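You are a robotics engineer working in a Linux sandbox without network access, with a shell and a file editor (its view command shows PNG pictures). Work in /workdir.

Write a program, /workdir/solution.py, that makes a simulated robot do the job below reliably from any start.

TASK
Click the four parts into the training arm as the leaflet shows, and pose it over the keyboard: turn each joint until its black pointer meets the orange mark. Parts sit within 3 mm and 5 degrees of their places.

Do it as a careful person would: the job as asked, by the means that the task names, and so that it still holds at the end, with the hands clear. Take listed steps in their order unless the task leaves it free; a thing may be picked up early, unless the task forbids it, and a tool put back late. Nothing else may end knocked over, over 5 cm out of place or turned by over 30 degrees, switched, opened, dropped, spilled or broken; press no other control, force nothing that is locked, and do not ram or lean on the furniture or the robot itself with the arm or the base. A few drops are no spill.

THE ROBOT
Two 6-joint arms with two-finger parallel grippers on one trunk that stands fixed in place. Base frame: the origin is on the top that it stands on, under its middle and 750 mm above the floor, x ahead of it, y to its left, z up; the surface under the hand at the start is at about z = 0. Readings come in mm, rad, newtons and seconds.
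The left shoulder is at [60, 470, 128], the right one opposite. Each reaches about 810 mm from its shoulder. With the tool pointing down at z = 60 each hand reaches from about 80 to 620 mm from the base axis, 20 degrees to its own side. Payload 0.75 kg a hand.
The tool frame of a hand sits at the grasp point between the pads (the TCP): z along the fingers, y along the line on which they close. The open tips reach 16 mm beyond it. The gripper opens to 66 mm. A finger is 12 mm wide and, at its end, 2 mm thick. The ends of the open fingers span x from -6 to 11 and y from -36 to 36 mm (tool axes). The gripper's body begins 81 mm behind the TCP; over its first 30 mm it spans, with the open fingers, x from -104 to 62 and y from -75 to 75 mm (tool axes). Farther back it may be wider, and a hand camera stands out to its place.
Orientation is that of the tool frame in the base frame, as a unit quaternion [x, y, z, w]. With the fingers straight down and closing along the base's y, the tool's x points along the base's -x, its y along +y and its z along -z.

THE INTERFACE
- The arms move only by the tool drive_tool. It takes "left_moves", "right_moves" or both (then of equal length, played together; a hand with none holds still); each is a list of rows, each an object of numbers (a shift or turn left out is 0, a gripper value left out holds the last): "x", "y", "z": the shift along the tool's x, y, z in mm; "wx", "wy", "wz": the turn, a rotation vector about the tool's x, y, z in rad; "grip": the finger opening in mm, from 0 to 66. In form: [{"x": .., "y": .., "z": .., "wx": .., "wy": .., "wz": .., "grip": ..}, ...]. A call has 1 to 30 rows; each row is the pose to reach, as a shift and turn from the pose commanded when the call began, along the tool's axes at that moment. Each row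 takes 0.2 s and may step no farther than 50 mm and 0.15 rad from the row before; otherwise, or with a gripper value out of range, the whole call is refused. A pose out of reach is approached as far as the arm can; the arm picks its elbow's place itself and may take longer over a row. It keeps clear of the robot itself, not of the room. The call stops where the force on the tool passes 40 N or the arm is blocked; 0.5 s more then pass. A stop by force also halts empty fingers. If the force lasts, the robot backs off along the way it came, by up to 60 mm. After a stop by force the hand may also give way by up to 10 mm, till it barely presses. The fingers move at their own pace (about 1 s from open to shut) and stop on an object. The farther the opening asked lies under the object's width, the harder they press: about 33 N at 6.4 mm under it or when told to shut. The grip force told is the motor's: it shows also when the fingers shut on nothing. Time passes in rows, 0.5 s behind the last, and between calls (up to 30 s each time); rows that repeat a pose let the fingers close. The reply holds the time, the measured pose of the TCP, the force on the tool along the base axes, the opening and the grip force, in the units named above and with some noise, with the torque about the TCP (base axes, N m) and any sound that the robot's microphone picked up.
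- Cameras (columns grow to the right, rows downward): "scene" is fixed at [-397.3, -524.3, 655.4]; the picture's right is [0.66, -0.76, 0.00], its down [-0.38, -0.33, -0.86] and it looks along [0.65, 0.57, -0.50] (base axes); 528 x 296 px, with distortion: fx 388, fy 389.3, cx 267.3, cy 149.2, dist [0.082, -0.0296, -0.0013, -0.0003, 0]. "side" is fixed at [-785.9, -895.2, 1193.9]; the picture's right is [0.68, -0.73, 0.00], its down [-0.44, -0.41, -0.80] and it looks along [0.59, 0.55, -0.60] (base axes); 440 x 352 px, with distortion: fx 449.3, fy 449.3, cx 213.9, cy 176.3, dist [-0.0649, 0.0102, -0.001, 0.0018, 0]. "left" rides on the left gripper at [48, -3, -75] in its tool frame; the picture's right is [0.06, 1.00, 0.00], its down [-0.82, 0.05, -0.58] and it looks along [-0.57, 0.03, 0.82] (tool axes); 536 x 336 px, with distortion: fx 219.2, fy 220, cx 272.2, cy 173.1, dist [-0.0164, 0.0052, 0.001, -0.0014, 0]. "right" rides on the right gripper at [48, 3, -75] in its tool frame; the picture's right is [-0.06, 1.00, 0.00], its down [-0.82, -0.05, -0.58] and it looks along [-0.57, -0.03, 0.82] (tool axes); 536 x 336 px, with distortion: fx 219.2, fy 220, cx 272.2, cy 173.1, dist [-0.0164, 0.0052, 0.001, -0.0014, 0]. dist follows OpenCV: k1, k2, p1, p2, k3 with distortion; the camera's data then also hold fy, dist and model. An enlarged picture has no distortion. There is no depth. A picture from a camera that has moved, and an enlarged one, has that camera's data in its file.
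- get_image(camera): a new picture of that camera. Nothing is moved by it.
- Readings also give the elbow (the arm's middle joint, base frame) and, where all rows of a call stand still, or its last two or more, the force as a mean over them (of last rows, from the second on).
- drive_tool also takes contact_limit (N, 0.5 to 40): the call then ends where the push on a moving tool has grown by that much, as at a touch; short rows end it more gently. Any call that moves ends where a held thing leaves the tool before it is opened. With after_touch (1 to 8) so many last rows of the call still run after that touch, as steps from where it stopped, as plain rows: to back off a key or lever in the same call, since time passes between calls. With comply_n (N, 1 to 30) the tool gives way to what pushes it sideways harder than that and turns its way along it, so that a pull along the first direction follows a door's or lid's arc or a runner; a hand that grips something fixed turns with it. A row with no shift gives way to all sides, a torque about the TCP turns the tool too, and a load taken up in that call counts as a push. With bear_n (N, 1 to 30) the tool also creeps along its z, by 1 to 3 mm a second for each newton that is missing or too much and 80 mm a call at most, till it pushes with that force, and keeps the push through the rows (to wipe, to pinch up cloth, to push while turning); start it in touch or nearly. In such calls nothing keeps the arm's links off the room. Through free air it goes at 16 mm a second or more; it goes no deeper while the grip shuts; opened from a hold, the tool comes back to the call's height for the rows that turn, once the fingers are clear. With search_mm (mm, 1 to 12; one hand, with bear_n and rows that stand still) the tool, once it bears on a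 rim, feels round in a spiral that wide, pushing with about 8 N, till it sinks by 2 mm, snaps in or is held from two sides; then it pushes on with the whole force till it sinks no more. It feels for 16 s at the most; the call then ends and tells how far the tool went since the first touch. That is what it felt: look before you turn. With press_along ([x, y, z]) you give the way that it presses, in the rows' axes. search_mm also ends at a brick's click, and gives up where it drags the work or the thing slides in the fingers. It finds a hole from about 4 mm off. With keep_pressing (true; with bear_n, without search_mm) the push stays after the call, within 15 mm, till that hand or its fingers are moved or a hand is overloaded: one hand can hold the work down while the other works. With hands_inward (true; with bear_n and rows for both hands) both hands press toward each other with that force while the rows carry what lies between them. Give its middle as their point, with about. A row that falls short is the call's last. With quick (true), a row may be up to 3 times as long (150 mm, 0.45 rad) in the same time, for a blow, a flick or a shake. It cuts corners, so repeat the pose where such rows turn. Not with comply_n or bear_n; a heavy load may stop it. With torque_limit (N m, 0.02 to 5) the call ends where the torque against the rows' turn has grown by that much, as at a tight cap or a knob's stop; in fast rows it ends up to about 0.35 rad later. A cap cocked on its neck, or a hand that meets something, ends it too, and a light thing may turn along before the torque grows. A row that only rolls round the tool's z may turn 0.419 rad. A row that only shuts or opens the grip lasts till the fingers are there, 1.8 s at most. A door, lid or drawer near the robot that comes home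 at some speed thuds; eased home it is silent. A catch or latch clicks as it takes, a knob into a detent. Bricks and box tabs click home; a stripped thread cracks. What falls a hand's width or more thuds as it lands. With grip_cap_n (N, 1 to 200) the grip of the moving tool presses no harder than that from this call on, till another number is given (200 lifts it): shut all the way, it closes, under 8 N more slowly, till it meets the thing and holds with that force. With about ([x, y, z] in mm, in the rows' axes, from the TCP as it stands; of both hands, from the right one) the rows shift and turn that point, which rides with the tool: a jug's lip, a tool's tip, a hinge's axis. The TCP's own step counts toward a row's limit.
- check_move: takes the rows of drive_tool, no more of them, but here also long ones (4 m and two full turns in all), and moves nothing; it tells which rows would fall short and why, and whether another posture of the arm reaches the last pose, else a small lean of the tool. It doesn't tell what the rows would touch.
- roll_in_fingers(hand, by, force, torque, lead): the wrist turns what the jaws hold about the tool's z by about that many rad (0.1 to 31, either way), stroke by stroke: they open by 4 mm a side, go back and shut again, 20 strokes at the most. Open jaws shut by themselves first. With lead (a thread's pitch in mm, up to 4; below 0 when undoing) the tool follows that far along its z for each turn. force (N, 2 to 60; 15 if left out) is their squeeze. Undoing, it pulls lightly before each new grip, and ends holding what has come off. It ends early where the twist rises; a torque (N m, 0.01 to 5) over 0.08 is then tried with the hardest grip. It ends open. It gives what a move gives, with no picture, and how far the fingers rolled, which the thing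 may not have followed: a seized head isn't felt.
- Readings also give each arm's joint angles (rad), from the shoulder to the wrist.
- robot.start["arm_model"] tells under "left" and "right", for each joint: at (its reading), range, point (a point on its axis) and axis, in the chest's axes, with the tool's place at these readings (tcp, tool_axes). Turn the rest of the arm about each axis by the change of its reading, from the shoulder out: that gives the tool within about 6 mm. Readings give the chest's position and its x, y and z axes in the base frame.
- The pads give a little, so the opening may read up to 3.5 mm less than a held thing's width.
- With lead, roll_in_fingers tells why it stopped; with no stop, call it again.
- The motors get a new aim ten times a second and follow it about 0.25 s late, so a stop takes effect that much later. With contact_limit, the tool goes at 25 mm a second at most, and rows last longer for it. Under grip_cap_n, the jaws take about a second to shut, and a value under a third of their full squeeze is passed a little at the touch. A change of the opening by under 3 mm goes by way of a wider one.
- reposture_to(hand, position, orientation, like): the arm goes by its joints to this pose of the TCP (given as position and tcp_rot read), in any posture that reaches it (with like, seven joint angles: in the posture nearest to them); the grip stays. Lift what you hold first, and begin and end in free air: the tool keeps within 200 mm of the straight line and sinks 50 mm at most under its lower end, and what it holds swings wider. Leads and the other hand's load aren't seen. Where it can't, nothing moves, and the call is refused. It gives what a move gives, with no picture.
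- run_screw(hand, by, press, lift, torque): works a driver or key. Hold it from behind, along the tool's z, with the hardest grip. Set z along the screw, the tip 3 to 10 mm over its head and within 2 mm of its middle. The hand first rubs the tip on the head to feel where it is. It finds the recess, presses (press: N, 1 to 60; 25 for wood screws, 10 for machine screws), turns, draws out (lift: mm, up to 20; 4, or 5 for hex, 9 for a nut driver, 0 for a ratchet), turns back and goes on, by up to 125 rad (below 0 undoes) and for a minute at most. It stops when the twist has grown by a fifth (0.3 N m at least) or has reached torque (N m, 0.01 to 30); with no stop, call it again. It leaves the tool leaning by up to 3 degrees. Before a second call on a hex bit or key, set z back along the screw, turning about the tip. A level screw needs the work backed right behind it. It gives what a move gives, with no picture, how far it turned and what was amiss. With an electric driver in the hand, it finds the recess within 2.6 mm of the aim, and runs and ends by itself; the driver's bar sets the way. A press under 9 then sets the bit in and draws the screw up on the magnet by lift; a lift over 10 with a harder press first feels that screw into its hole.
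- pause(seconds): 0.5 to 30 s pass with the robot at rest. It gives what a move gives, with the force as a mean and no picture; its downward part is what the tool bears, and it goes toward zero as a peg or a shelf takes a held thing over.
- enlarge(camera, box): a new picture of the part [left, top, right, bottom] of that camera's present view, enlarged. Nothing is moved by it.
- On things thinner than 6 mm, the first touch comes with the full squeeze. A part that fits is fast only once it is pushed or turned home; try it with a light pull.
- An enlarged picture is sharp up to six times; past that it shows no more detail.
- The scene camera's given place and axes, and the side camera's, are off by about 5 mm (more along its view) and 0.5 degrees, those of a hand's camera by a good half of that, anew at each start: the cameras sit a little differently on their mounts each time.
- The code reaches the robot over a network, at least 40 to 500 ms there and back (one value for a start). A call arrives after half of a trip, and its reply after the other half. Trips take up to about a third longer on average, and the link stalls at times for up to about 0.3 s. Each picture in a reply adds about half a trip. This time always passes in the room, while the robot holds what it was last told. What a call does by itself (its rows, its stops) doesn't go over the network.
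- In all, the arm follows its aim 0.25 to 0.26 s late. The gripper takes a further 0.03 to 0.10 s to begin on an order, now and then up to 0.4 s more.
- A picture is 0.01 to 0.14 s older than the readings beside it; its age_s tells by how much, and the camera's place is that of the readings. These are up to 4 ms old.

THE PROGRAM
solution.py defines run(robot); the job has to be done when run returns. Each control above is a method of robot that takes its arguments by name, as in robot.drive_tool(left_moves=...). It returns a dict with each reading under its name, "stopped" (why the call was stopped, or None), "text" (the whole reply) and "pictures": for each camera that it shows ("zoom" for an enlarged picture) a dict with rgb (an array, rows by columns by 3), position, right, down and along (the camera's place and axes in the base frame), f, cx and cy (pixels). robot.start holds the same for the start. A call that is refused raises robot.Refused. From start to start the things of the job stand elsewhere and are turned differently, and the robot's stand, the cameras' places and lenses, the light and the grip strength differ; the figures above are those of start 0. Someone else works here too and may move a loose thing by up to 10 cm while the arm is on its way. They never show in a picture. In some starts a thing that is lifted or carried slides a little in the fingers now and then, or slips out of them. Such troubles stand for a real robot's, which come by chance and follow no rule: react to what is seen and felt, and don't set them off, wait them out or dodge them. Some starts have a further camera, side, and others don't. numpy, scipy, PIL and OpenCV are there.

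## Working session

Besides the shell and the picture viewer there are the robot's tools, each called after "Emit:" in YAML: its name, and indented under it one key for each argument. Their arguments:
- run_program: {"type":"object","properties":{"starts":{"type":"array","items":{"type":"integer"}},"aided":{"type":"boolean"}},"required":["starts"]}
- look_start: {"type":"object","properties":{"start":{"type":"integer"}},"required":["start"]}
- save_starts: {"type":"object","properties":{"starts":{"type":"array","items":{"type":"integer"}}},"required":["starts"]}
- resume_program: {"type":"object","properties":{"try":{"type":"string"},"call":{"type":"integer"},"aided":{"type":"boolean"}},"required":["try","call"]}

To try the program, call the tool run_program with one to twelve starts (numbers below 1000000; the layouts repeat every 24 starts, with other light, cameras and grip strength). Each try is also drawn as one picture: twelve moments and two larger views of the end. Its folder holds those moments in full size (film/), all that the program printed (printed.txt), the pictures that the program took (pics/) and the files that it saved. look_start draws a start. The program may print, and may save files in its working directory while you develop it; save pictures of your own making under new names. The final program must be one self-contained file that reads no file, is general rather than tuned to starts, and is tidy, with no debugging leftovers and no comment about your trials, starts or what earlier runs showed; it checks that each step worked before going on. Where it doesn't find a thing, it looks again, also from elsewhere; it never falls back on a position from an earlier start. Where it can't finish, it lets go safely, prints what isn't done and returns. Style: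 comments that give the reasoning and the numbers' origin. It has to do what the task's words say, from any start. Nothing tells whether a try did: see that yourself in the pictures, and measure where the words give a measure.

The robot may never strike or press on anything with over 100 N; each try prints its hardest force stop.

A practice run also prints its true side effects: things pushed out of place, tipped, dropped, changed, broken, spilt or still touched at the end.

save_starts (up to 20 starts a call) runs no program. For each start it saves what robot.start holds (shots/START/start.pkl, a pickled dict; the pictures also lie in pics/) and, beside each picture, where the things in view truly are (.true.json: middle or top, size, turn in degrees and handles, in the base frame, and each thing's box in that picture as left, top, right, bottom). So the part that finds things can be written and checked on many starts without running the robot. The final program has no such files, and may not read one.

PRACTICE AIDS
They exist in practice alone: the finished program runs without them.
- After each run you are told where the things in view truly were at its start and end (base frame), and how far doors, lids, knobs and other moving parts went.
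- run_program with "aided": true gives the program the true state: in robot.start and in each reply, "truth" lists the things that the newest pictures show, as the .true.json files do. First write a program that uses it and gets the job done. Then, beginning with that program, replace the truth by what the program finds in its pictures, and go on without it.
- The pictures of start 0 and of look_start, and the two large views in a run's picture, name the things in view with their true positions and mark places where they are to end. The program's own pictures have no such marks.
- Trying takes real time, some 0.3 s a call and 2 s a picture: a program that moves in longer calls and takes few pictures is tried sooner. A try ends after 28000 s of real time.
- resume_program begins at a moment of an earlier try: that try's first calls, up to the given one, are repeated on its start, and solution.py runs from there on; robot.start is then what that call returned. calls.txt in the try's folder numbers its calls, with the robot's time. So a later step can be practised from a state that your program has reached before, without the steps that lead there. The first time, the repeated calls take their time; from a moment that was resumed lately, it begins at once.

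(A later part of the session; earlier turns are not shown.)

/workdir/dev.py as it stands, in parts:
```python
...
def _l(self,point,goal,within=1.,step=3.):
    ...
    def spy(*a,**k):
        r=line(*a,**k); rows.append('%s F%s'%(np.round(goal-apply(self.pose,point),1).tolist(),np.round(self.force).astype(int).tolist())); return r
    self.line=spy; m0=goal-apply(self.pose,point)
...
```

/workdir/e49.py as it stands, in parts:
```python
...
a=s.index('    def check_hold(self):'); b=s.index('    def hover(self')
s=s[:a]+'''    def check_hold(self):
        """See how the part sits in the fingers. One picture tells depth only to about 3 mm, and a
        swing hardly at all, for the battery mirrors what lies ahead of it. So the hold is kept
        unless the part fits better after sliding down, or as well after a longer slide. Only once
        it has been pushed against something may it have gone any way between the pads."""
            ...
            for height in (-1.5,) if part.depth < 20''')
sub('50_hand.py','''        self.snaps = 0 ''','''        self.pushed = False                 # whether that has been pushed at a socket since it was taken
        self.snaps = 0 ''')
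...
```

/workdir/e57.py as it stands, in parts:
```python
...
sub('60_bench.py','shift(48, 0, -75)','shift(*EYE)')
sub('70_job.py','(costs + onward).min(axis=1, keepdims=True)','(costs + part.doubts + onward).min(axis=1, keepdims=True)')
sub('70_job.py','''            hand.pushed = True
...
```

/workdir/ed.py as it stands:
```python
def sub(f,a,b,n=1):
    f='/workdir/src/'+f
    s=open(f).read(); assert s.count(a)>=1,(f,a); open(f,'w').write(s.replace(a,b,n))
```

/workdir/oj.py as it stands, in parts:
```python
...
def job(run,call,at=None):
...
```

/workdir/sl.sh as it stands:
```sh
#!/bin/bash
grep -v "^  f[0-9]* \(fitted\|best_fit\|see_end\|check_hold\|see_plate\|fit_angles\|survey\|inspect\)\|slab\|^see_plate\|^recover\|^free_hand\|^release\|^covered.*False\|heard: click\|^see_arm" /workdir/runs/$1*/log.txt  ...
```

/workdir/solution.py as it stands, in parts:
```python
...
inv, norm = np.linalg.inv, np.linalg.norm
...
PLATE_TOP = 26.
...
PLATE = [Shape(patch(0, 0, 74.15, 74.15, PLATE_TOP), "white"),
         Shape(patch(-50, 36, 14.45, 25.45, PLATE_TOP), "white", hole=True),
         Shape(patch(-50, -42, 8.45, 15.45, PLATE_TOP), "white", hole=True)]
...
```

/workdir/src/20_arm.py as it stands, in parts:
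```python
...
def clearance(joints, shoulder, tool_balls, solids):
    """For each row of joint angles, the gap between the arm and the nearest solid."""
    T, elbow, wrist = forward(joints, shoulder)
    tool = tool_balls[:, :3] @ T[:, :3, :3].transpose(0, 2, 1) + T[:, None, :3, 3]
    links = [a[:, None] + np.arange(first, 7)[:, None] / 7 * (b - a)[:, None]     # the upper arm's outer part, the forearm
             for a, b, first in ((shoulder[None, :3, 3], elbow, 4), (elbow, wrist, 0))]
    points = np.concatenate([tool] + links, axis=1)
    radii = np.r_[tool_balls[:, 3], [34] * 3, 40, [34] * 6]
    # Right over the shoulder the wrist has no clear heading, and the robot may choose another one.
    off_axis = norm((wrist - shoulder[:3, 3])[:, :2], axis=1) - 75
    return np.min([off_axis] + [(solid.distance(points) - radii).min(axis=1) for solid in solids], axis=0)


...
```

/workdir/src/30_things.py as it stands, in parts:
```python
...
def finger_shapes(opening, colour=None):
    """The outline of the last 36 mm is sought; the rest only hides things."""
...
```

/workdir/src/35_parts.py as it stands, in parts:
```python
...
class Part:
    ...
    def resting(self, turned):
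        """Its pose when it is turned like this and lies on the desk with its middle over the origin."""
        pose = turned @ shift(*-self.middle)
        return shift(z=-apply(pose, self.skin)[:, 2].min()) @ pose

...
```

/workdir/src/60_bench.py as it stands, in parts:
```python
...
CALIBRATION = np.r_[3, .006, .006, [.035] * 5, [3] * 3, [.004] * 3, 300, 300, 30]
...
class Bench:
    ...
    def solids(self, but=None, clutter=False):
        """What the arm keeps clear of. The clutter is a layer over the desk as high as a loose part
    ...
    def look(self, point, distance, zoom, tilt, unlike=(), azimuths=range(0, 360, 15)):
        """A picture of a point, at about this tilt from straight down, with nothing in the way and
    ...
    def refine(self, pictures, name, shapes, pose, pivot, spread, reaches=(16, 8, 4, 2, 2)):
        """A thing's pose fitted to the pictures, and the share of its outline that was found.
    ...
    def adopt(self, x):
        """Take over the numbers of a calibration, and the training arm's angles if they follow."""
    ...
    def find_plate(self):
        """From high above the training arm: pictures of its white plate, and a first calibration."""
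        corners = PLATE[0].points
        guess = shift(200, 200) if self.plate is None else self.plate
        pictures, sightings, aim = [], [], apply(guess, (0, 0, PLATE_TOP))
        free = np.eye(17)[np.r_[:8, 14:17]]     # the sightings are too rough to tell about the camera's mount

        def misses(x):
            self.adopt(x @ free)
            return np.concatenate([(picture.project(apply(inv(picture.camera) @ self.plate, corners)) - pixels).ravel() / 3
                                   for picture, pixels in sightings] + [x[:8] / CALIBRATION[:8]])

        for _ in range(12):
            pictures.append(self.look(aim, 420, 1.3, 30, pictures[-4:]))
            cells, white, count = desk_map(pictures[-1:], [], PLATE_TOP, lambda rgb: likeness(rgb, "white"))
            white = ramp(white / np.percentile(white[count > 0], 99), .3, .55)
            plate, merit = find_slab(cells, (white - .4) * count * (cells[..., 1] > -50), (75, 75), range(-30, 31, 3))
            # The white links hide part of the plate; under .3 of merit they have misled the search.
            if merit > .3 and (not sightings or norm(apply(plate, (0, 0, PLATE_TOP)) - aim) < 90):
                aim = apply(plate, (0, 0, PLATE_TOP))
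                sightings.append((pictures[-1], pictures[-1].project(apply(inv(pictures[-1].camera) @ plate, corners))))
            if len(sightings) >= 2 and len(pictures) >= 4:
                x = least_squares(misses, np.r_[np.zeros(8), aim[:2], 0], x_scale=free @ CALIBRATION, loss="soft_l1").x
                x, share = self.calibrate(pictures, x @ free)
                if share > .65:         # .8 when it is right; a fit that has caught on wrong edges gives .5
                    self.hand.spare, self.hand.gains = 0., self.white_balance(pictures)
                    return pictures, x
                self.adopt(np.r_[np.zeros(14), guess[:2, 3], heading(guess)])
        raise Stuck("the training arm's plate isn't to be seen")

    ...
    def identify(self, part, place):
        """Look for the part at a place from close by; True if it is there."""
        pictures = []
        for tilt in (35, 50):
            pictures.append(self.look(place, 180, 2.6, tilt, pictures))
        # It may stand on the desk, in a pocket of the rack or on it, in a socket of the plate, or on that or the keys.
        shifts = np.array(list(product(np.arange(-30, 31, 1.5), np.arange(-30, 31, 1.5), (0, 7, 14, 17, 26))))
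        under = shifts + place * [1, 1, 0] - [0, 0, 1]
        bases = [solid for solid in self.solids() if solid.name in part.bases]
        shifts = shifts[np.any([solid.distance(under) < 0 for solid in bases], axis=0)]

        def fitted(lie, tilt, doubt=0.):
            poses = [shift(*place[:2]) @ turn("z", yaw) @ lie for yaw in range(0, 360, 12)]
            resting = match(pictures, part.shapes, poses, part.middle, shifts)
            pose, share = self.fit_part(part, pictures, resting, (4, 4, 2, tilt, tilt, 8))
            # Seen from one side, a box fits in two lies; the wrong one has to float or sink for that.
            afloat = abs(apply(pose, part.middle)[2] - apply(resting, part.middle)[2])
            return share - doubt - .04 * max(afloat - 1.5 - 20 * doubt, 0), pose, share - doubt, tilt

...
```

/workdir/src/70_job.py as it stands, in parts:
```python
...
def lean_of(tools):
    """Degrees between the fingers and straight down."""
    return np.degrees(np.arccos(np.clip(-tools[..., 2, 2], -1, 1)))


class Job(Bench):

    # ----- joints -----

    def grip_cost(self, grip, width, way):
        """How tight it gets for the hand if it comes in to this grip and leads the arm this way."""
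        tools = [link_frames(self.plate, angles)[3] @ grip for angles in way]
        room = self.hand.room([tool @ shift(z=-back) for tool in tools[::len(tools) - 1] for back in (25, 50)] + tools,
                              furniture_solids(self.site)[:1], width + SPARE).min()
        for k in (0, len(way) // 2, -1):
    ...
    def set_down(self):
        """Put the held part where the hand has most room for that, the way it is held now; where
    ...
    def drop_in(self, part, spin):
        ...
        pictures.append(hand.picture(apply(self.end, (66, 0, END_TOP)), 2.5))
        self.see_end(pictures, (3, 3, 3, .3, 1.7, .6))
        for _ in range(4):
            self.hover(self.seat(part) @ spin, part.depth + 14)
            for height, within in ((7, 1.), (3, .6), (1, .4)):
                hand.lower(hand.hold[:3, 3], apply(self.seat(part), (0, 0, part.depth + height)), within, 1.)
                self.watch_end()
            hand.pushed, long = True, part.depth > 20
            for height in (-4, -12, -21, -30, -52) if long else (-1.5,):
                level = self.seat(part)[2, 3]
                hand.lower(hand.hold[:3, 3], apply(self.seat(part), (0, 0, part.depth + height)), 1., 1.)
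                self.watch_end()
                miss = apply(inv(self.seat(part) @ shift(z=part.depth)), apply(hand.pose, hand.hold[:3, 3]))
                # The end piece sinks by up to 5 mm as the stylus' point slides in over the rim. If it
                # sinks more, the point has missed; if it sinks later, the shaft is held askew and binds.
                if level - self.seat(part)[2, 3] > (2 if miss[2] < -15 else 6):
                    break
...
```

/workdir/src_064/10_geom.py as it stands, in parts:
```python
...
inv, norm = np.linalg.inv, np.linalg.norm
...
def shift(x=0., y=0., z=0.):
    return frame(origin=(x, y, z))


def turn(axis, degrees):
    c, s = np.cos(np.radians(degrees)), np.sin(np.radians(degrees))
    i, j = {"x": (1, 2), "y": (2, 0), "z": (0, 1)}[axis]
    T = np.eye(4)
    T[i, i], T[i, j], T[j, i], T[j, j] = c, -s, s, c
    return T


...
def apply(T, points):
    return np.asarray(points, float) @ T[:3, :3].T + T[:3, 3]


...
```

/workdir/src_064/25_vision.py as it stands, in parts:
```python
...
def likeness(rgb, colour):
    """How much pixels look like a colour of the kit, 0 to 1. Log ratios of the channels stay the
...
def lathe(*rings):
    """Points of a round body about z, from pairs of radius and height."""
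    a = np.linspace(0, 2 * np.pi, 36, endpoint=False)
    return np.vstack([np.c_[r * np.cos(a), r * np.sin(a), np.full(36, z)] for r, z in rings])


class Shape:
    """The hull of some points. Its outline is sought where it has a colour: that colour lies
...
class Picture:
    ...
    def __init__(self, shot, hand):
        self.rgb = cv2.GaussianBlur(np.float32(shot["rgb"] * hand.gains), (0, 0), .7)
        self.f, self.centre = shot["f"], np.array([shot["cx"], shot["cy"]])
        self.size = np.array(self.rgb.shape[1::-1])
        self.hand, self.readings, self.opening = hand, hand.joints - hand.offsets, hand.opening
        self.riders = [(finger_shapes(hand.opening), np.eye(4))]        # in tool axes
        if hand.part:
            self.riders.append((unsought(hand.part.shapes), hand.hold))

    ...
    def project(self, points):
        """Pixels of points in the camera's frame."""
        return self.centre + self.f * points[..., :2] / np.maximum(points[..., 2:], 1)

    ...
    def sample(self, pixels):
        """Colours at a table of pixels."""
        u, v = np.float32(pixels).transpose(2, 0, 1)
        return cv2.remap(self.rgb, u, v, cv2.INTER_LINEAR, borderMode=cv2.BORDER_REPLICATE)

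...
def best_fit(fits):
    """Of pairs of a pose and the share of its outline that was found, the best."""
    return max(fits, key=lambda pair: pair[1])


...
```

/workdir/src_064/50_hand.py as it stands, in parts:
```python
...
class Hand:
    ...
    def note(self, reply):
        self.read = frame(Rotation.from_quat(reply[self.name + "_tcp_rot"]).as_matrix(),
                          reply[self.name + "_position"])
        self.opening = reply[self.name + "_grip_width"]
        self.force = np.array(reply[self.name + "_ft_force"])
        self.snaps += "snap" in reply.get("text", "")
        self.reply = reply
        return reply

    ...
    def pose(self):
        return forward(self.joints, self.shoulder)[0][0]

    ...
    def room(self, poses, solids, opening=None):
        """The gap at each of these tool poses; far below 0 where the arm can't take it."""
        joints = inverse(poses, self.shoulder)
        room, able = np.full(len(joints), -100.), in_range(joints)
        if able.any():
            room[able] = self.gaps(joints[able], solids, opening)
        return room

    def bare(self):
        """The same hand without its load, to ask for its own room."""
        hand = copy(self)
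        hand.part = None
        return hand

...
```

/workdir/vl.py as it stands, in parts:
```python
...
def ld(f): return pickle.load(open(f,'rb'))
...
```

Emit:
resume_program:
  try: "059_start2029"
  call: 306
  aided: true

```text
start 2029: the program ran to its end; ended at 1118 s after 214 calls; force stops 0; side effects: none; picture: runs/066_start2029/film.png
truly, at the start (base frame, mm): battery pack middle [169.0, 52.0, 25.0], turned -3.0 degrees; radio receiver middle [286.0, 125.0, 25.0], turned -32.0 degrees; signal lamp middle [352.0, 142.0, 16.0], turned 17.0 degrees; stylus middle [351.0, 42.0, 63.0], turned -3.0 degrees; usb stick middle [372.0, -192.0, 154.0], turned -177.0 degrees; left mouse button middle [322.0, -44.0, 23.0], slid to -0.0 (shut 0.0, open 1.0); training arm shoulder middle [192.0, 210.0, 196.0], turned to 0.0 degrees (shut -30.0, open 75.0); scroll wheel middle [325.0, -59.0, 22.0], turned to -0.0 degrees (shut 0.0, open 360.0); right mouse button middle [318.0, -73.0, 23.0], slid to -0.0 (shut 0.0, open 1.0); training arm elbow middle [192.0, 274.0, 166.0], turned to 45.0 degrees (shut -75.0, open 45.0); disc tray middle [451.0, -214.0, 262.0], slid to 0.0 (shut 0.0, open 130.0); mouse middle [295.0, -55.0, 18.0], turned -98.0 degrees; training arm wrist middle [192.0, 348.0, 145.0], turned to -45.0 degrees (shut -75.0, open 75.0); keypad point key middle [469.0, 21.0, 20.0], slid to -0.0 (shut 0.0, open 4.0); keypad enter key middle [479.0, 2.0, 21.0], slid to -0.0 (shut 0.0, open 4.0); keypad zero key middle [468.0, 49.0, 20.0], slid to -0.0 (shut 0.0, open 4.0)
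truly, at the end (base frame, mm): battery pack middle [120.0, 246.0, 33.0], turned -91.0 degrees; radio receiver middle [120.0, 168.0, 39.0], turned -90.0 degrees; signal lamp middle [465.0, 283.0, 151.0], turned -75.0 degrees; stylus middle [492.0, 290.0, 128.0], turned -174.0 degrees; training arm elbow middle [385.0, 262.0, 142.0], turned to -44.9 degrees (shut -75.0, open 45.0); training arm shoulder middle [272.0, 231.0, 148.0], turned to 59.8 degrees (shut -30.0, open 75.0); training arm wrist middle [464.0, 283.0, 135.0], turned to -14.9 degrees (shut -75.0, open 75.0); training arm leaflet middle [265.0, -285.0, 115.0], turned -90.0 degrees; training arm turret middle [192.0, 210.0, 68.0], turned to 15.0 degrees (shut -45.0, open 135.0); left alt key middle [461.0, 356.0, 20.0], slid to -0.0 (shut 0.0, open 4.0); left system key middle [460.0, 380.0, 20.0], slid to -0.0 (shut 0.0, open 4.0); space key middle [462.0, 290.0, 20.0], slid to -0.0 (shut 0.0, open 4.0); left control key middle [460.0, 406.0, 20.0], slid to -0.0 (shut 0.0, open 4.0); letter c key middle [480.0, 331.0, 22.0], slid to -0.0 (shut 0.0, open 4.0); letter x key middle [480.0, 350.0, 22.0], slid to -0.0 (shut 0.0, open 4.0); letter v key middle [481.0, 312.0, 22.0], slid to -0.0 (shut 0.0, open 4.0)
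truly, parts that move: left mouse button slides from 0 (shut) to 1 (open) mm: -0 at the start, -0 to -0 on the way, -0 at the end; training arm shoulder turns from -30 (shut) to 75 (open) degrees: 0 at the start, 0 to 62.6 on the way, 59.8 at the end; scroll wheel turns from 0 (shut) to 360 (open) degrees: -0 at the start, -0 to -0 on the way, -0 at the end; right mouse button slides from 0 (shut) to 1 (open) mm: -0 at the start, -0 to -0 on the way, -0 at the end; training arm elbow turns from -75 (shut) to 45 (open) degrees: 45 at the start, -44.9 to 45 on the way, -44.9 at the end; disc tray slides from 0 (shut) to 130 (open) mm: 0 at the start, 0 to 0 on the way, 0 at the end; training arm wrist turns from -75 (shut) to 75 (open) degrees: -45 at the start, -45 to -14.8 on the way, -14.9 at the end; keypad point key slides from 0 (shut) to 4 (open) mm: -0 at the start, -0 to -0 on the way, -0 at the end
```

```bash
cd /workdir; ./sl.sh 066 200 80; grep see_end runs/066*/log.txt | cut -c1-80
```

```text
plan(stylus, False) c308-308 t680 -> (1513, None)
  f001 pick 1.00 [-1.22, 0.68, -0.02, -0.05, 0.04, 0.0] [1]
check_hold() c320-321 t705 -> None [ 0.7  0.2 81.6] y149.7 t179.9
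pick(stylus, 1513) c308-321 t705 -> True
identify(stylus, [478.2 199.7 119. ]) c324-329 t726 -> False [520.2 179.4  71.7] y145.8 t39.7 | stylus [429.0, 131.0, 15.0][-166.0, 101]
survey() c329-350 t776 -> None [256.4  58.2  -0. ] y-3.3 t0.0
likely_places(stylus) c350-350 t776 -> ([402. 132.  20.], [345. 117.  95.], [303. 114.  95.]) 
identify(stylus, [402. 132.  20.]) c350-358 t810 -> True [478.5 144.4  19.9] y5.0 t98.9 | stylus [429.0, 131.0, 15.0][-166.0, 101]
plan(stylus, False) c358-358 t810 -> (36, [348.4 304.3   3.3] y120.0 t86.0)
  f068 pick 0.82 [-1.1, -0.05, -0.04, 0.01, 0.03, -0.6] [16]
check_hold() c371-372 t845 -> None [71.7  1.5 10.3] y126.1 t90.3
pick(stylus, 36) c358-372 t845 -> True
check_hold() c375-376 t859 -> None [71.7  0.7 10.4] y111.0 t90.2
   foot stylus [-139.36, 42.95, -79.75]
put([348.4 304.3   3.3] y120.0 t86.0) c372-386 t875 -> None
identify(stylus, [312.6 367.2   7.4]) c386-395 t902 -> True [348.8 303.2   4.4] y119.2 t86.8 | stylus [326.0, 333.0, 6.0][-130.0, 86]
plan(stylus, False) c395-395 t902 -> (1787, None)
  f097 pick 0.91 [-0.74, 0.55, -0.12, 0.0, -0.01, -0.0] [22]
check_hold() c406-407 t935 -> None [-42.9   1.1  75.7] y-0.2 t144.9
pick(stylus, 1787) c395-407 t935 -> True
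check_hold() c412-413 t945 -> None [-42.8   1.1  75.8] y-0.2 t144.9
   ~~ c430 lower [0.4, 0.8, -4.4] [0.8, 0.7, -1.7] F[3, -1, 1] [0.4, 1.2, -0.9] F[2, -2, 0] [0.2, 2.0, 0.6] F[2, -2, 1] [0.5, 1.6, 1.2] F[2, -2, 1] [0.1, -1.0, 2.7] F[2, -2, 0] [0.1, -1.1, 2.7] F[1, -
   ~~ c443 lower [-0.7, 1.2, -1.2] [-0.1, 1.5, 0.6] F[1, -1, 0] [-0.1, 1.2, 1.8] F[2, -2, 0] [0.5, 1.2, 3.4] F[2, -2, 0] [0.5, 0.7, 3.4] F[2, -2, 0] [0.4, 0.2, 3.6] F[0, -1, 0] [0.9, -1.1, 3.7] F[0, 0
   ~~ c470 lower [0.4, 0.5, -22.1] [-1.1, 0.6, -1.6] F[0, 0, 2] [-0.9, -1.5, 1.5] F[2, 0, 2] [-0.8, -1.5, 1.8] F[1, 1, 2] [-0.7, -2.5, 2.0] F[3, -1, 2] [-0.4, -3.3, 2.2] F[2, 1, 0] [-0.1, -3.4, 3.3] F
   foot stylus [-0.24, -0.2, 18.17]
drop_in(stylus, [0. 0. 0.] y0.0 t0.0) c407-473 t1026 -> None
inspect(stylus) c473-479 t1040 -> 2.16
   ** t1062.4 heard: snap
press_home(stylus, 2.16) c479-490 t1064 -> None
inspect(stylus) c490-496 t1079 -> 0.87
persist(., stylus) c324-496 t1079 -> None
swing(.., [ 15.   60.  -45.  -14.3]) c500-520 t1118 -> None
Done.
real 380 s pack [120.0, 246.0, 33.0][-91.0, 1] receiver [120.0, 168.0, 39.0][-90.0, 0] lamp [465.0, 283.0, 151.0][-75.0, 0] stylus [492.0, 290.0, 128.0][-174.0, 0] elbow [-44.9] wrist [-14.9] shoulder
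  f103 see_end 0.94 [-0.38, 0.18, -0.91, 0.0, -1.91, -0.01] [24, 25]
  f109 see_end 0.96 [-0.13, 0.19, -0.77, -0.01, -0.07, 0.08] [27]
  f110 see_end 0.96 [0.02, 0.02, 0.28, -0.0, 0.01, -0.03] [28]
  f111 see_end 0.97 [-0.07, -0.04, -0.17, -0.0, -0.03, 0.1] [29]
  f112 see_end 0.95 [-0.1, -0.11, -0.72, -0.0, -0.08, -0.05] [30]
  f113 see_end 0.96 [0.08, 0.42, -0.2, -0.02, 0.05, -0.05] [31]
  f114 see_end 0.99 [-0.08, 0.11, 0.03, -0.0, -0.06, -0.06] [32]
  f115 see_end 1.00 [-0.05, 0.09, -0.39, 0.0, -0.04, 0.13] [33]
  f116 see_end 0.74 [0.6, 0.29, -10.82, -0.0, 0.31, 0.03] [34]
  f117 see_end 0.83 [1.05, -0.12, -0.23, 0.03, 4.5, 0.03] [35, 36]
  f121 see_end 0.99 [-0.69, -0.42, 0.03, 0.01, 0.33, -0.04] [37]
  f122 see_end 0.89 [0.48, 0.37, 0.45, 0.18, -0.15, 0.03] [38, 39]
```

```bash
cd /workdir; python3 - <<'E'
from ed import sub
sub('70_job.py','(-4, -12, -21, -30, -52)','(-4, -12, -21, -30, -41, -52)')
E
cat > q23.py <<'E'
from oj import *
import time
b=job('064_start2029',389); h=b.hand
b.put=lambda pose: print('   put',np.round(pose[:3,3]),'tilt %.0f'%np.degrees(np.arccos(pose[2,2])),'lean %.0f'%lean_of(pose@inv(h.hold)),'low %.1f'%apply(pose,h.part.skin)[:,2].min(),'room %.1f'%h.bare().room([shift(z=z)@pose@inv(h.hold) for z in (8,15)],b.solids()).min())
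p=b.parts[3]; h.part=p; h.width=h.opening=13.8
d=ld('runs/064_start2029/p036.pkl')
for name,hold in (('064',d['hold']),('rack',inv(p.grasps[1513])),('rack swung',turn('y',12)@inv(p.grasps[1513]))):
    h.hold=hold; t=time.time(); print(name); 
    if 'rack' in name: p.pose=b.rack@shift(100,0,19)@turn('z',0)
    try: b.set_down()
    except Stuck as e: print(e)
    print('   %.1fs'%(time.time()-t))
p.seated=False; p.lost=True
for i in (0,1,2):
    p=b.parts[i]; p.seated=False; h.part=p; p.pose=b.rack@shift(-90,0,7)
    k=np.argmin(lean_of(p.grasps)); h.width=h.opening=p.widths[k]
    for sw in (0,20,45,70):
        h.hold=shift(z=10)@turn('y',sw)@shift(z=-10)@inv(p.grasps[k]); t=time.time(); print(p.name,sw,end='')
        try: b.set_down()
        except Stuck as e: print(e)
    p.seated=True
E
python3 q23.py
```

```text
064
   put [371. 432.   2.] tilt 76 lean 46 low -0.0 room 22.4
   3.2s
rack
   put [356.  53.  19.] tilt 0 lean 0 low 19.0 room 13.3
   2.0s
rack swung
   put [356.  53.  19.] tilt 0 lean 12 low 19.0 room 12.3
   1.7s
radio receiver 0   put [169. -25.   0.] tilt 0 lean 0 low 0.0 room 27.8
radio receiver 20   put [169. -25.   0.] tilt 0 lean 20 low 0.0 room 25.9
radio receiver 45   put [312. 367.   0.] tilt 0 lean 45 low 0.0 room 24.3
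radio receiver 70   put [367. 396.   1.] tilt 10 lean 60 low 0.0 room 13.9
battery pack 0   put [169. -25.   0.] tilt 0 lean 0 low 0.0 room 27.8
battery pack 20   put [169. -25.   0.] tilt 0 lean 20 low 0.0 room 25.9
battery pack 45   put [312. 367.   0.] tilt 0 lean 45 low 0.0 room 24.3
battery pack 70   put [296. 358.  14.] tilt 90 lean 20 low -0.0 room 13.9
signal lamp 0   put [251. 396.   0.] tilt 0 lean 0 low 0.0 room 20.8
signal lamp 20   put [312. 367.   0.] tilt 0 lean 20 low 0.0 room 18.9
signal lamp 45   put [371. 398.   0.] tilt 0 lean 45 low 0.0 room 17.3
signal lamp 70   put [236. 387.  10.] tilt 90 lean 20 low 0.0 room 9.9
```

```bash
cd /workdir; cat src/*.py > /tmp/final.py; python3 -m pyflakes /tmp/final.py 2>&1 | head; awk 'length>120{print FILENAME":"FNR": "length}' src/*.py; python3 - <<'E'
import ast,re
s=open('/tmp/final.py').read(); t=ast.parse(s)
names=[n.name for n in ast.walk(t) if isinstance(n,(ast.FunctionDef,ast.ClassDef))]
for n in t.body:
    if isinstance(n,ast.Assign):
        names+=[x.id for x in ast.walk(n.targets[0]) if isinstance(x,ast.Name)]
names+=list({n.attr for n in ast.walk(t) if isinstance(n,ast.Attribute) and isinstance(n.ctx,ast.Store)})
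print([n for n in set(names) if len(re.findall(r'\b%s\b'%n,s))<2])
loads={n.attr for n in ast.walk(t) if isinstance(n,ast.Attribute) and isinstance(n.ctx,ast.Load)}
print({n.attr for n in ast.walk(t) if isinstance(n,ast.Attribute) and isinstance(n.ctx,ast.Store)}-loads)
print(re.findall(r'.*(?:trial|start \d|earlier run|truth|debug|practice).*',s))
E
```

```text
python3.13: No module named pyflakes
src/20_arm.py:90: 123
src/25_vision.py:101: 122
src/35_parts.py:68: 123
src/60_bench.py:81: 132
src/60_bench.py:166: 123
src/60_bench.py:190: 122
src/60_bench.py:192: 122
src/60_bench.py:241: 124
src/60_bench.py:333: 126
src/60_bench.py:363: 128
src/60_bench.py:391: 125
src/70_job.py:16: 124
src/70_job.py:101: 129
src/70_job.py:221: 122
src/70_job.py:269: 123
src/70_job.py:353: 121
src/70_job.py:359: 128
['force', 'run']
{'force', 'reply'}
[]
```

```bash
cd /workdir; cat > e58.py <<'E'
from ed import sub
sub('50_hand.py','''        self.force = np.array(reply[self.name + "_ft_force"])
''','')
sub('50_hand.py','''        self.reply = reply
''','')
sub('20_arm.py','''    links = [a[:, None] + np.arange(first, 7)[:, None] / 7 * (b - a)[:, None]     # the upper arm's outer part, the forearm
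''','''    # Balls along the upper arm's outer part and along the forearm.
    links = [a[:, None] + np.arange(first, 7)[:, None] / 7 * (b - a)[:, None]
''')
sub('25_vision.py','''        self.riders = [(finger_shapes(hand.opening), np.eye(4))]''','''        self.riders = [(finger_shapes(hand.opening), np.eye(4))]''')
E
python3 e58.py; sed -n 101p src/25_vision.py; awk 'length>120{print FILENAME":"FNR": "$0}' src/*.py
```

```text
        return [(shapes, back @ pose) for group, back in ((things, inv(self.camera)), (self.riders, inv(self.hand.mount)))
src/25_vision.py:101:         return [(shapes, back @ pose) for group, back in ((things, inv(self.camera)), (self.riders, inv(self.hand.mount)))
src/35_parts.py:68:                 [Shape(block((-5.9, -5.9, 0), (5.9, 5.9, 10), .6), "black"), Shape(lathe((9.8, 10), (9.8, 18.4)), "black"),
src/60_bench.py:81:         options = list(product(distance * np.array([1, 1.25, 1.6, 2.1]), azimuths, tilt + np.array([0, -10, 10, -20, -35]), (0, 1)))
src/60_bench.py:166:             return np.concatenate([(picture.project(apply(inv(picture.camera) @ self.plate, corners)) - pixels).ravel() / 3
src/60_bench.py:190:         rgb = np.hstack([picture.sample(picture.project(apply(inv(picture.camera), [spots]))) for picture in pictures])[0]
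src/60_bench.py:192:         white = np.median(rgb[rgb.max(axis=1) <= max(252, np.percentile(rgb.max(axis=1), 10))], axis=0)    # not burnt out
src/60_bench.py:241:         pointer = list(product((-18, -20.5), (-16.2, 16.2), [0]) if joint else product((-41, -43.5), [0], [PLATE_TOP + .2]))
src/60_bench.py:333:             self.overview.append(self.look(apply(self.plate, (x, y, 0)), 380, 1.5, 25, self.overview[-1:] + earlier[k:k + 1]))
src/60_bench.py:363:         share = max(share, np.mean([self.refine([picture], part.name, part.shapes, pose, pivot, [.2] * 3 + [.01] * 3, (4, 2))[1]
src/60_bench.py:391:             fits += [fitted(part.resting(turn(axis, lean)), 10, .15) for axis in "xy" for lean in (10, 25, 45, 68, 115, 140)]
src/70_job.py:16: SIDE_GRIPS = [(shift(x) @ turn("z", side * slant) @ turn("x", side * 90) @ turn("z", flip) @ shift(z=-back), width, 1.5 * k)
src/70_job.py:101:                 room[these] = np.minimum(room[these], (hand or self.hand).room(shift(z=z) @ tools[these], solids, width + spare))
src/70_job.py:221:         slid, better = best_fit(self.refine([picture], part.name, part.shapes, shift(z=-down) @ held, shift(*pads[:3, 3]),
src/70_job.py:269:         cost = np.where(room > 0, 6 / np.maximum(room, 1) + (lean_of(tools) / 35) ** 2 + 4 * (poses[:, 2, 2] < .9), np.inf)
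src/70_job.py:353:         shifts = np.array(list(product(np.arange(-9, 10, 1.5), np.arange(-9, 10, 1.5), np.linspace(-part.depth, 0, 11))))
src/70_job.py:359:         part.seated = share > .5 and norm(off[:2, 3]) < 1.5 and off[2, 2] > np.cos(np.radians(4)) and off[2, 3] < part.depth / 2
```

```bash
cd /workdir; cat > e59.py <<'E'
from ed import sub
sub('25_vision.py','''        return [(shapes, back @ pose) for group, back in ((things, inv(self.camera)), (self.riders, inv(self.hand.mount)))
                for shapes, pose in group]
''','''        groups = (things, inv(self.camera)), (self.riders, inv(self.hand.mount))
        return [(shapes, back @ pose) for group, back in groups for shapes, pose in group]
''')
sub('35_parts.py','''"black"), Shape(lathe((9.8, 10), (9.8, 18.4)), "black"),''','''"black"),
                 Shape(lathe((9.8, 10), (9.8, 18.4)), "black"),''')
sub('60_bench.py','''        options = list(product(distance * np.array([1, 1.25, 1.6, 2.1]), azimuths, tilt + np.array([0, -10, 10, -20, -35]), (0, 1)))
''','''        options = list(product(distance * np.array([1, 1.25, 1.6, 2.1]), azimuths,
                               tilt + np.array([0, -10, 10, -20, -35]), (False, True)))
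''')
sub('60_bench.py','''            return np.concatenate([(picture.project(apply(inv(picture.camera) @ self.plate, corners)) - pixels).ravel() / 3
                                   for picture, pixels in sightings] + [x[:8] / CALIBRATION[:8]])
''','''            off = [corners_in(picture, self.plate) - pixels for picture, pixels in sightings]
            return np.r_[np.ravel(off) / 3, x[:8] / CALIBRATION[:8]]
''')
sub('60_bench.py','''        corners = PLATE[0].points
''','')
sub('60_bench.py','''        def misses(x):
            self.adopt(x @ free)
''','''        def corners_in(picture, plate):
            return picture.project(apply(inv(picture.camera) @ plate, PLATE[0].points))

        def misses(x):
            self.adopt(x @ free)
''')
sub('60_bench.py','''sightings.append((pictures[-1], pictures[-1].project(apply(inv(pictures[-1].camera) @ plate, corners))))''','''sightings.append((pictures[-1], corners_in(pictures[-1], plate)))''')
sub('60_bench.py','''        rgb = np.hstack([picture.sample(picture.project(apply(inv(picture.camera), [spots]))) for picture in pictures])[0]
        rgb = rgb[likeness(rgb, "white") > .4]
        white = np.median(rgb[rgb.max(axis=1) <= max(252, np.percentile(rgb.max(axis=1), 10))], axis=0)    # not burnt out
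''','''        rgb = np.vstack([picture.sample(picture.project(apply(inv(picture.camera), [spots])))[0]
                         for picture in pictures])
        rgb = rgb[likeness(rgb, "white") > .4]
        burnt_out = rgb.max(axis=1) > max(252, np.percentile(rgb.max(axis=1), 10))
        white = np.median(rgb[~burnt_out], axis=0)
''')
sub('60_bench.py','''        pointer = list(product((-18, -20.5), (-16.2, 16.2), [0]) if joint else product((-41, -43.5), [0], [PLATE_TOP + .2]))
''','''        pointer = list(product((-18, -20.5), (-16.2, 16.2), [0]) if joint else
                       product((-41, -43.5), [0], [PLATE_TOP + .2]))
''')
sub('60_bench.py','''            self.overview.append(self.look(apply(self.plate, (x, y, 0)), 380, 1.5, 25, self.overview[-1:] + earlier[k:k + 1]))
''','''            unlike = self.overview[-1:] + earlier[k:k + 1]
            self.overview.append(self.look(apply(self.plate, (x, y, 0)), 380, 1.5, 25, unlike))
''')
sub('60_bench.py','''        share = max(share, np.mean([self.refine([picture], part.name, part.shapes, pose, pivot, [.2] * 3 + [.01] * 3, (4, 2))[1]
                                    for picture in pictures]))
''','''        singly = [self.refine([picture], part.name, part.shapes, pose, pivot, [.2] * 3 + [.01] * 3, (4, 2))[1]
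                  for picture in pictures]
        share = max(share, np.mean(singly))
''')
sub('60_bench.py','''            fits += [fitted(part.resting(turn(axis, lean)), 10, .15) for axis in "xy" for lean in (10, 25, 45, 68, 115, 140)]
''','''            fits += [fitted(part.resting(turn(axis, lean)), 10, .15)
                     for axis in "xy" for lean in (10, 25, 45, 68, 115, 140)]
''')
sub('60_bench.py','''        # It may stand on the desk, in a pocket of the rack or on it, in a socket of the plate, or on that or the keys.
''','''        # The heights: the desk, a pocket of the rack, a socket of the plate, the rack, the plate or the keys.
''')
sub('70_job.py','''SIDE_GRIPS = [(shift(x) @ turn("z", side * slant) @ turn("x", side * 90) @ turn("z", flip) @ shift(z=-back), width, 1.5 * k)
''','''SIDE_GRIPS = [(shift(x) @ turn("z", side * slant) @ turn("x", side * 90) @ turn("z", flip) @ shift(z=-back),
               width, 1.5 * k)
''')
sub('70_job.py','''                room[these] = np.minimum(room[these], (hand or self.hand).room(shift(z=z) @ tools[these], solids, width + spare))
        return np.where(room > 1.5, 6 / np.maximum(room, 1) + (lean_of(tools) / 35) ** 2, np.inf)
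''','''                gaps = (hand or self.hand).room(shift(z=z) @ tools[these], solids, width + spare)
                room[these] = np.minimum(room[these], gaps)
        return np.where(room > 1.5, awkwardness(tools, room), np.inf)
''')
sub('70_job.py','''class Job(Bench):
''','''def awkwardness(tools, room):
    """A cost for tool poses: 6 mm of room count as much as a lean of 35 degrees."""
    return 6 / np.maximum(room, 1) + (lean_of(tools) / 35) ** 2


class Job(Bench):
''')
sub('70_job.py','''6 / np.maximum(room, 1) + (lean_of(tools) / 35) ** 2 + 4 * (poses[:, 2, 2] < .9), np.inf)''','''awkwardness(tools, room) + 4 * (poses[:, 2, 2] < .9), np.inf)''')
sub('70_job.py','''        slid, better = best_fit(self.refine([picture], part.name, part.shapes, shift(z=-down) @ held, shift(*pads[:3, 3]),
                                            (.2, .2, 3, .2, .2, .5), (8, 4, 2, 2)) for down in (0, 3, 6, 9))
''','''        slid, better = best_fit(self.refine([picture], part.name, part.shapes, shift(z=-down) @ held,
                                            shift(*pads[:3, 3]), (.2, .2, 3, .2, .2, .5), (8, 4, 2, 2))
                                for down in (0, 3, 6, 9))
''')
sub('70_job.py','''        shifts = np.array(list(product(np.arange(-9, 10, 1.5), np.arange(-9, 10, 1.5), np.linspace(-part.depth, 0, 11))))
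''','''        across = np.arange(-9, 10, 1.5)
        shifts = np.array(list(product(across, across, np.linspace(-part.depth, 0, 11))))
''')
sub('70_job.py','''        part.seated = share > .5 and norm(off[:2, 3]) < 1.5 and off[2, 2] > np.cos(np.radians(4)) and off[2, 3] < part.depth / 2
''','''        in_line = norm(off[:2, 3]) < 1.5 and off[2, 2] > np.cos(np.radians(4))      # within the task's 3 mm, 5 degrees
        part.seated = share > .5 and in_line and off[2, 3] < part.depth / 2
''')
E
python3 e59.py; awk 'length>120{print FILENAME":"FNR": "$0}' src/*.py; sed -i 's/np.round(self.force).astype(int).tolist()/""/' dev.py; cat src/*.py > solution.py; python3 -c "
import ast;ast.parse(open('solution.py').read())"; diff <(cat src_064/*.py) solution.py | head -220; wc solution.py
```

```text
172c172,173
<     links = [a[:, None] + np.arange(first, 7)[:, None] / 7 * (b - a)[:, None]     # the upper arm's outer part, the forearm
---
>     # Balls along the upper arm's outer part and along the forearm.
>     links = [a[:, None] + np.arange(first, 7)[:, None] / 7 * (b - a)[:, None]
334,335c335,336
<         return [(shapes, back @ pose) for group, back in ((things, inv(self.camera)), (self.riders, inv(self.hand.mount)))
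<                 for shapes, pose in group]
---
>         groups = (things, inv(self.camera)), (self.riders, inv(self.hand.mount))
>         return [(shapes, back @ pose) for group, back in groups for shapes, pose in group]
601c602
<             Solid("keyboard", plate @ shift(292, 0, 26) @ turn("y", -4), (-36, -240, -40), (148, 240, 0)),
---
>             Solid("keyboard", plate @ shift(292, 0, 26) @ turn("y", -4), (-24, -240, -40), (148, 240, 0)),
678c679,680
<                 [Shape(block((-5.9, -5.9, 0), (5.9, 5.9, 10), .6), "black"), Shape(lathe((9.8, 10), (9.8, 18.4)), "black"),
---
>                 [Shape(block((-5.9, -5.9, 0), (5.9, 5.9, 10), .6), "black"),
>                  Shape(lathe((9.8, 10), (9.8, 18.4)), "black"),
724d725
<         self.force = np.array(reply[self.name + "_ft_force"])
726d726
<         self.reply = reply
925c925,926
<         options = list(product(distance * np.array([1, 1.25, 1.6, 2.1]), azimuths, tilt + np.array([0, -10, 10, -20, -35]), (0, 1)))
---
>         options = list(product(distance * np.array([1, 1.25, 1.6, 2.1]), azimuths,
>                                tilt + np.array([0, -10, 10, -20, -35]), (False, True)))
1003d1003
<         corners = PLATE[0].points
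1007a1008,1010
>         def corners_in(picture, plate):
>             return picture.project(apply(inv(picture.camera) @ plate, PLATE[0].points))
> 
1010,1011c1013,1014
<             return np.concatenate([(picture.project(apply(inv(picture.camera) @ self.plate, corners)) - pixels).ravel() / 3
<                                    for picture, pixels in sightings] + [x[:8] / CALIBRATION[:8]])
---
>             off = [corners_in(picture, self.plate) - pixels for picture, pixels in sightings]
>             return np.r_[np.ravel(off) / 3, x[:8] / CALIBRATION[:8]]
1021c1024
<                 sightings.append((pictures[-1], pictures[-1].project(apply(inv(pictures[-1].camera) @ plate, corners))))
---
>                 sightings.append((pictures[-1], corners_in(pictures[-1], plate)))
1034c1037,1038
<         rgb = np.hstack([picture.sample(picture.project(apply(inv(picture.camera), [spots]))) for picture in pictures])[0]
---
>         rgb = np.vstack([picture.sample(picture.project(apply(inv(picture.camera), [spots])))[0]
>                          for picture in pictures])
1036c1040,1041
<         white = np.median(rgb[rgb.max(axis=1) <= max(252, np.percentile(rgb.max(axis=1), 10))], axis=0)    # not burnt out
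---
>         burnt_out = rgb.max(axis=1) > max(252, np.percentile(rgb.max(axis=1), 10))
>         white = np.median(rgb[~burnt_out], axis=0)
1085c1090,1091
<         pointer = list(product((-18, -20.5), (-16.2, 16.2), [0]) if joint else product((-41, -43.5), [0], [PLATE_TOP + .2]))
---
>         pointer = list(product((-18, -20.5), (-16.2, 16.2), [0]) if joint else
>                        product((-41, -43.5), [0], [PLATE_TOP + .2]))
1177c1183,1184
<             self.overview.append(self.look(apply(self.plate, (x, y, 0)), 380, 1.5, 25, self.overview[-1:] + earlier[k:k + 1]))
---
>             unlike = self.overview[-1:] + earlier[k:k + 1]
>             self.overview.append(self.look(apply(self.plate, (x, y, 0)), 380, 1.5, 25, unlike))
1207,1208c1214,1216
<         share = max(share, np.mean([self.refine([picture], part.name, part.shapes, pose, pivot, [.2] * 3 + [.01] * 3, (4, 2))[1]
<                                     for picture in pictures]))
---
>         singly = [self.refine([picture], part.name, part.shapes, pose, pivot, [.2] * 3 + [.01] * 3, (4, 2))[1]
>                   for picture in pictures]
>         share = max(share, np.mean(singly))
1219c1227
<         # It may stand on the desk, in a pocket of the rack or on it, in a socket of the plate, or on that or the keys.
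---
>         # The heights: the desk, a pocket of the rack, a socket of the plate, the rack, the plate or the keys.
1235c1243,1244
<             fits += [fitted(part.resting(turn(axis, lean)), 10, .15) for axis in "xy" for lean in (10, 25, 45, 68, 115, 140)]
---
>             fits += [fitted(part.resting(turn(axis, lean)), 10, .15)
>                      for axis in "xy" for lean in (10, 25, 45, 68, 115, 140)]
1276c1285,1286
< SIDE_GRIPS = [(shift(x) @ turn("z", side * slant) @ turn("x", side * 90) @ turn("z", flip) @ shift(z=-back), width, 1.5 * k)
---
> SIDE_GRIPS = [(shift(x) @ turn("z", side * slant) @ turn("x", side * 90) @ turn("z", flip) @ shift(z=-back),
>                width, 1.5 * k)
1285a1296,1300
> def awkwardness(tools, room):
>     """A cost for tool poses: 6 mm of room count as much as a lean of 35 degrees."""
>     return 6 / np.maximum(room, 1) + (lean_of(tools) / 35) ** 2
> 
> 
1361,1362c1376,1378
<                 room[these] = np.minimum(room[these], (hand or self.hand).room(shift(z=z) @ tools[these], solids, width + spare))
<         return np.where(room > 1.5, 6 / np.maximum(room, 1) + (lean_of(tools) / 35) ** 2, np.inf)
---
>                 gaps = (hand or self.hand).room(shift(z=z) @ tools[these], solids, width + spare)
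>                 room[these] = np.minimum(room[these], gaps)
>         return np.where(room > 1.5, awkwardness(tools, room), np.inf)
1421c1437
<                 via = costs + 4 + (costs + onward).min(axis=1, keepdims=True)
---
>                 via = costs + 4 + (costs + part.doubts + onward).min(axis=1, keepdims=True)
1481,1482c1497,1499
<         slid, better = best_fit(self.refine([picture], part.name, part.shapes, shift(z=-down) @ held, shift(*pads[:3, 3]),
<                                             (.2, .2, 3, .2, .2, .5), (8, 4, 2, 2)) for down in (0, 3, 6, 9))
---
>         slid, better = best_fit(self.refine([picture], part.name, part.shapes, shift(z=-down) @ held,
>                                             shift(*pads[:3, 3]), (.2, .2, 3, .2, .2, .5), (8, 4, 2, 2))
>                                 for down in (0, 3, 6, 9))
1522c1539,1540
<         it came from only if there is no better place, for the rack's pockets are narrow."""
---
>         it came from only if there is no better place, for the rack's pockets are narrow. If the hand
>         has no room at either, the part is stood on an edge, from which it tips by as little as can be."""
1524c1542,1543
<         poses = np.array([part.pose] + [stage @ spin for stage in self.stages(part) for spin in part.turns[:4]])
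---
>         flat = [stage @ spin for stage in self.stages(part) for spin in part.turns]
>         poses = np.array([part.pose] + flat)
1527,1529c1546,1556
<         cost = np.where(room > 0, 6 / np.maximum(room, 1) + (lean_of(tools) / 35) ** 2 + 4 * (poses[:, 2, 2] < .9), np.inf)
<         cost[0] = min(cost[0] + 3, 99)
<         self.put(poses[np.argmin(cost)])
---
>         cost = np.where(room > 0, awkwardness(tools, room) + 4 * (poses[:, 2, 2] < .9), np.inf)
>         cost[0] = min(cost[0] + 3, 99) if hand.bare().room(shift(z=8) @ tools[0], self.solids())[0] > 1 else np.inf
>         if cost.min() < np.inf:
>             return self.put(poses[np.argmin(cost)])
>         for tilt in (10, 25, 45, 70):
>             poses = [pose @ inv(hand.hold) @ turn("y", way * tilt) @ hand.hold for pose in flat for way in (-1, 1)]
>             poses = np.array([shift(z=-apply(pose, part.skin)[:, 2].min()) @ pose for pose in poses])
>             room = hand.bare().room(poses @ inv(hand.hold), self.solids(), hand.width + 10)
>             if room.max() > 3:
>                 return self.put(poses[np.argmax(room)])
>         raise Stuck("there is no room to set the %s down" % part.name)
1576,1577c1603,1605
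<             hand.pushed = True
<             for height in (-1.5,) if part.depth < 20 else (-4, -12, -30, -52):
---
>             hand.pushed, long = True, part.depth > 20
>             for height in (-4, -12, -21, -30, -41, -52) if long else (-1.5,):
>                 level = self.seat(part)[2, 3]
1580,1581c1608,1613
<             miss = apply(inv(self.seat(part) @ shift(z=part.depth)), apply(hand.pose, hand.hold[:3, 3]))
<             if np.abs(miss[:2]).max() < .6 or miss[2] < -4:
---
>                 miss = apply(inv(self.seat(part) @ shift(z=part.depth)), apply(hand.pose, hand.hold[:3, 3]))
>                 # The end piece sinks by up to 5 mm as the stylus' point slides in over the rim. If it
>                 # sinks more, the point has missed; if it sinks later, the shaft is held askew and binds.
>                 if level - self.seat(part)[2, 3] > (2 if miss[2] < -15 else 6):
>                     break
>             if miss[2] < -15 if long else miss[2] < -4 or np.abs(miss[:2]).max() < .6:
1598c1630,1631
<         shifts = np.array(list(product(np.arange(-9, 10, 1.5), np.arange(-9, 10, 1.5), np.linspace(-part.depth, 0, 11))))
---
>         across = np.arange(-9, 10, 1.5)
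>         shifts = np.array(list(product(across, across, np.linspace(-part.depth, 0, 11))))
1604c1637,1638
<         part.seated = share > .5 and norm(off[:2, 3]) < 1.5 and off[2, 2] > np.cos(np.radians(4)) and off[2, 3] < part.depth / 2
---
>         in_line = norm(off[:2, 3]) < 1.5 and off[2, 2] > np.cos(np.radians(4))      # within the task's 3 mm, 5 degrees
>         part.seated = share > .5 and in_line and off[2, 3] < part.depth / 2
 1780 12305 96818 solution.py
```

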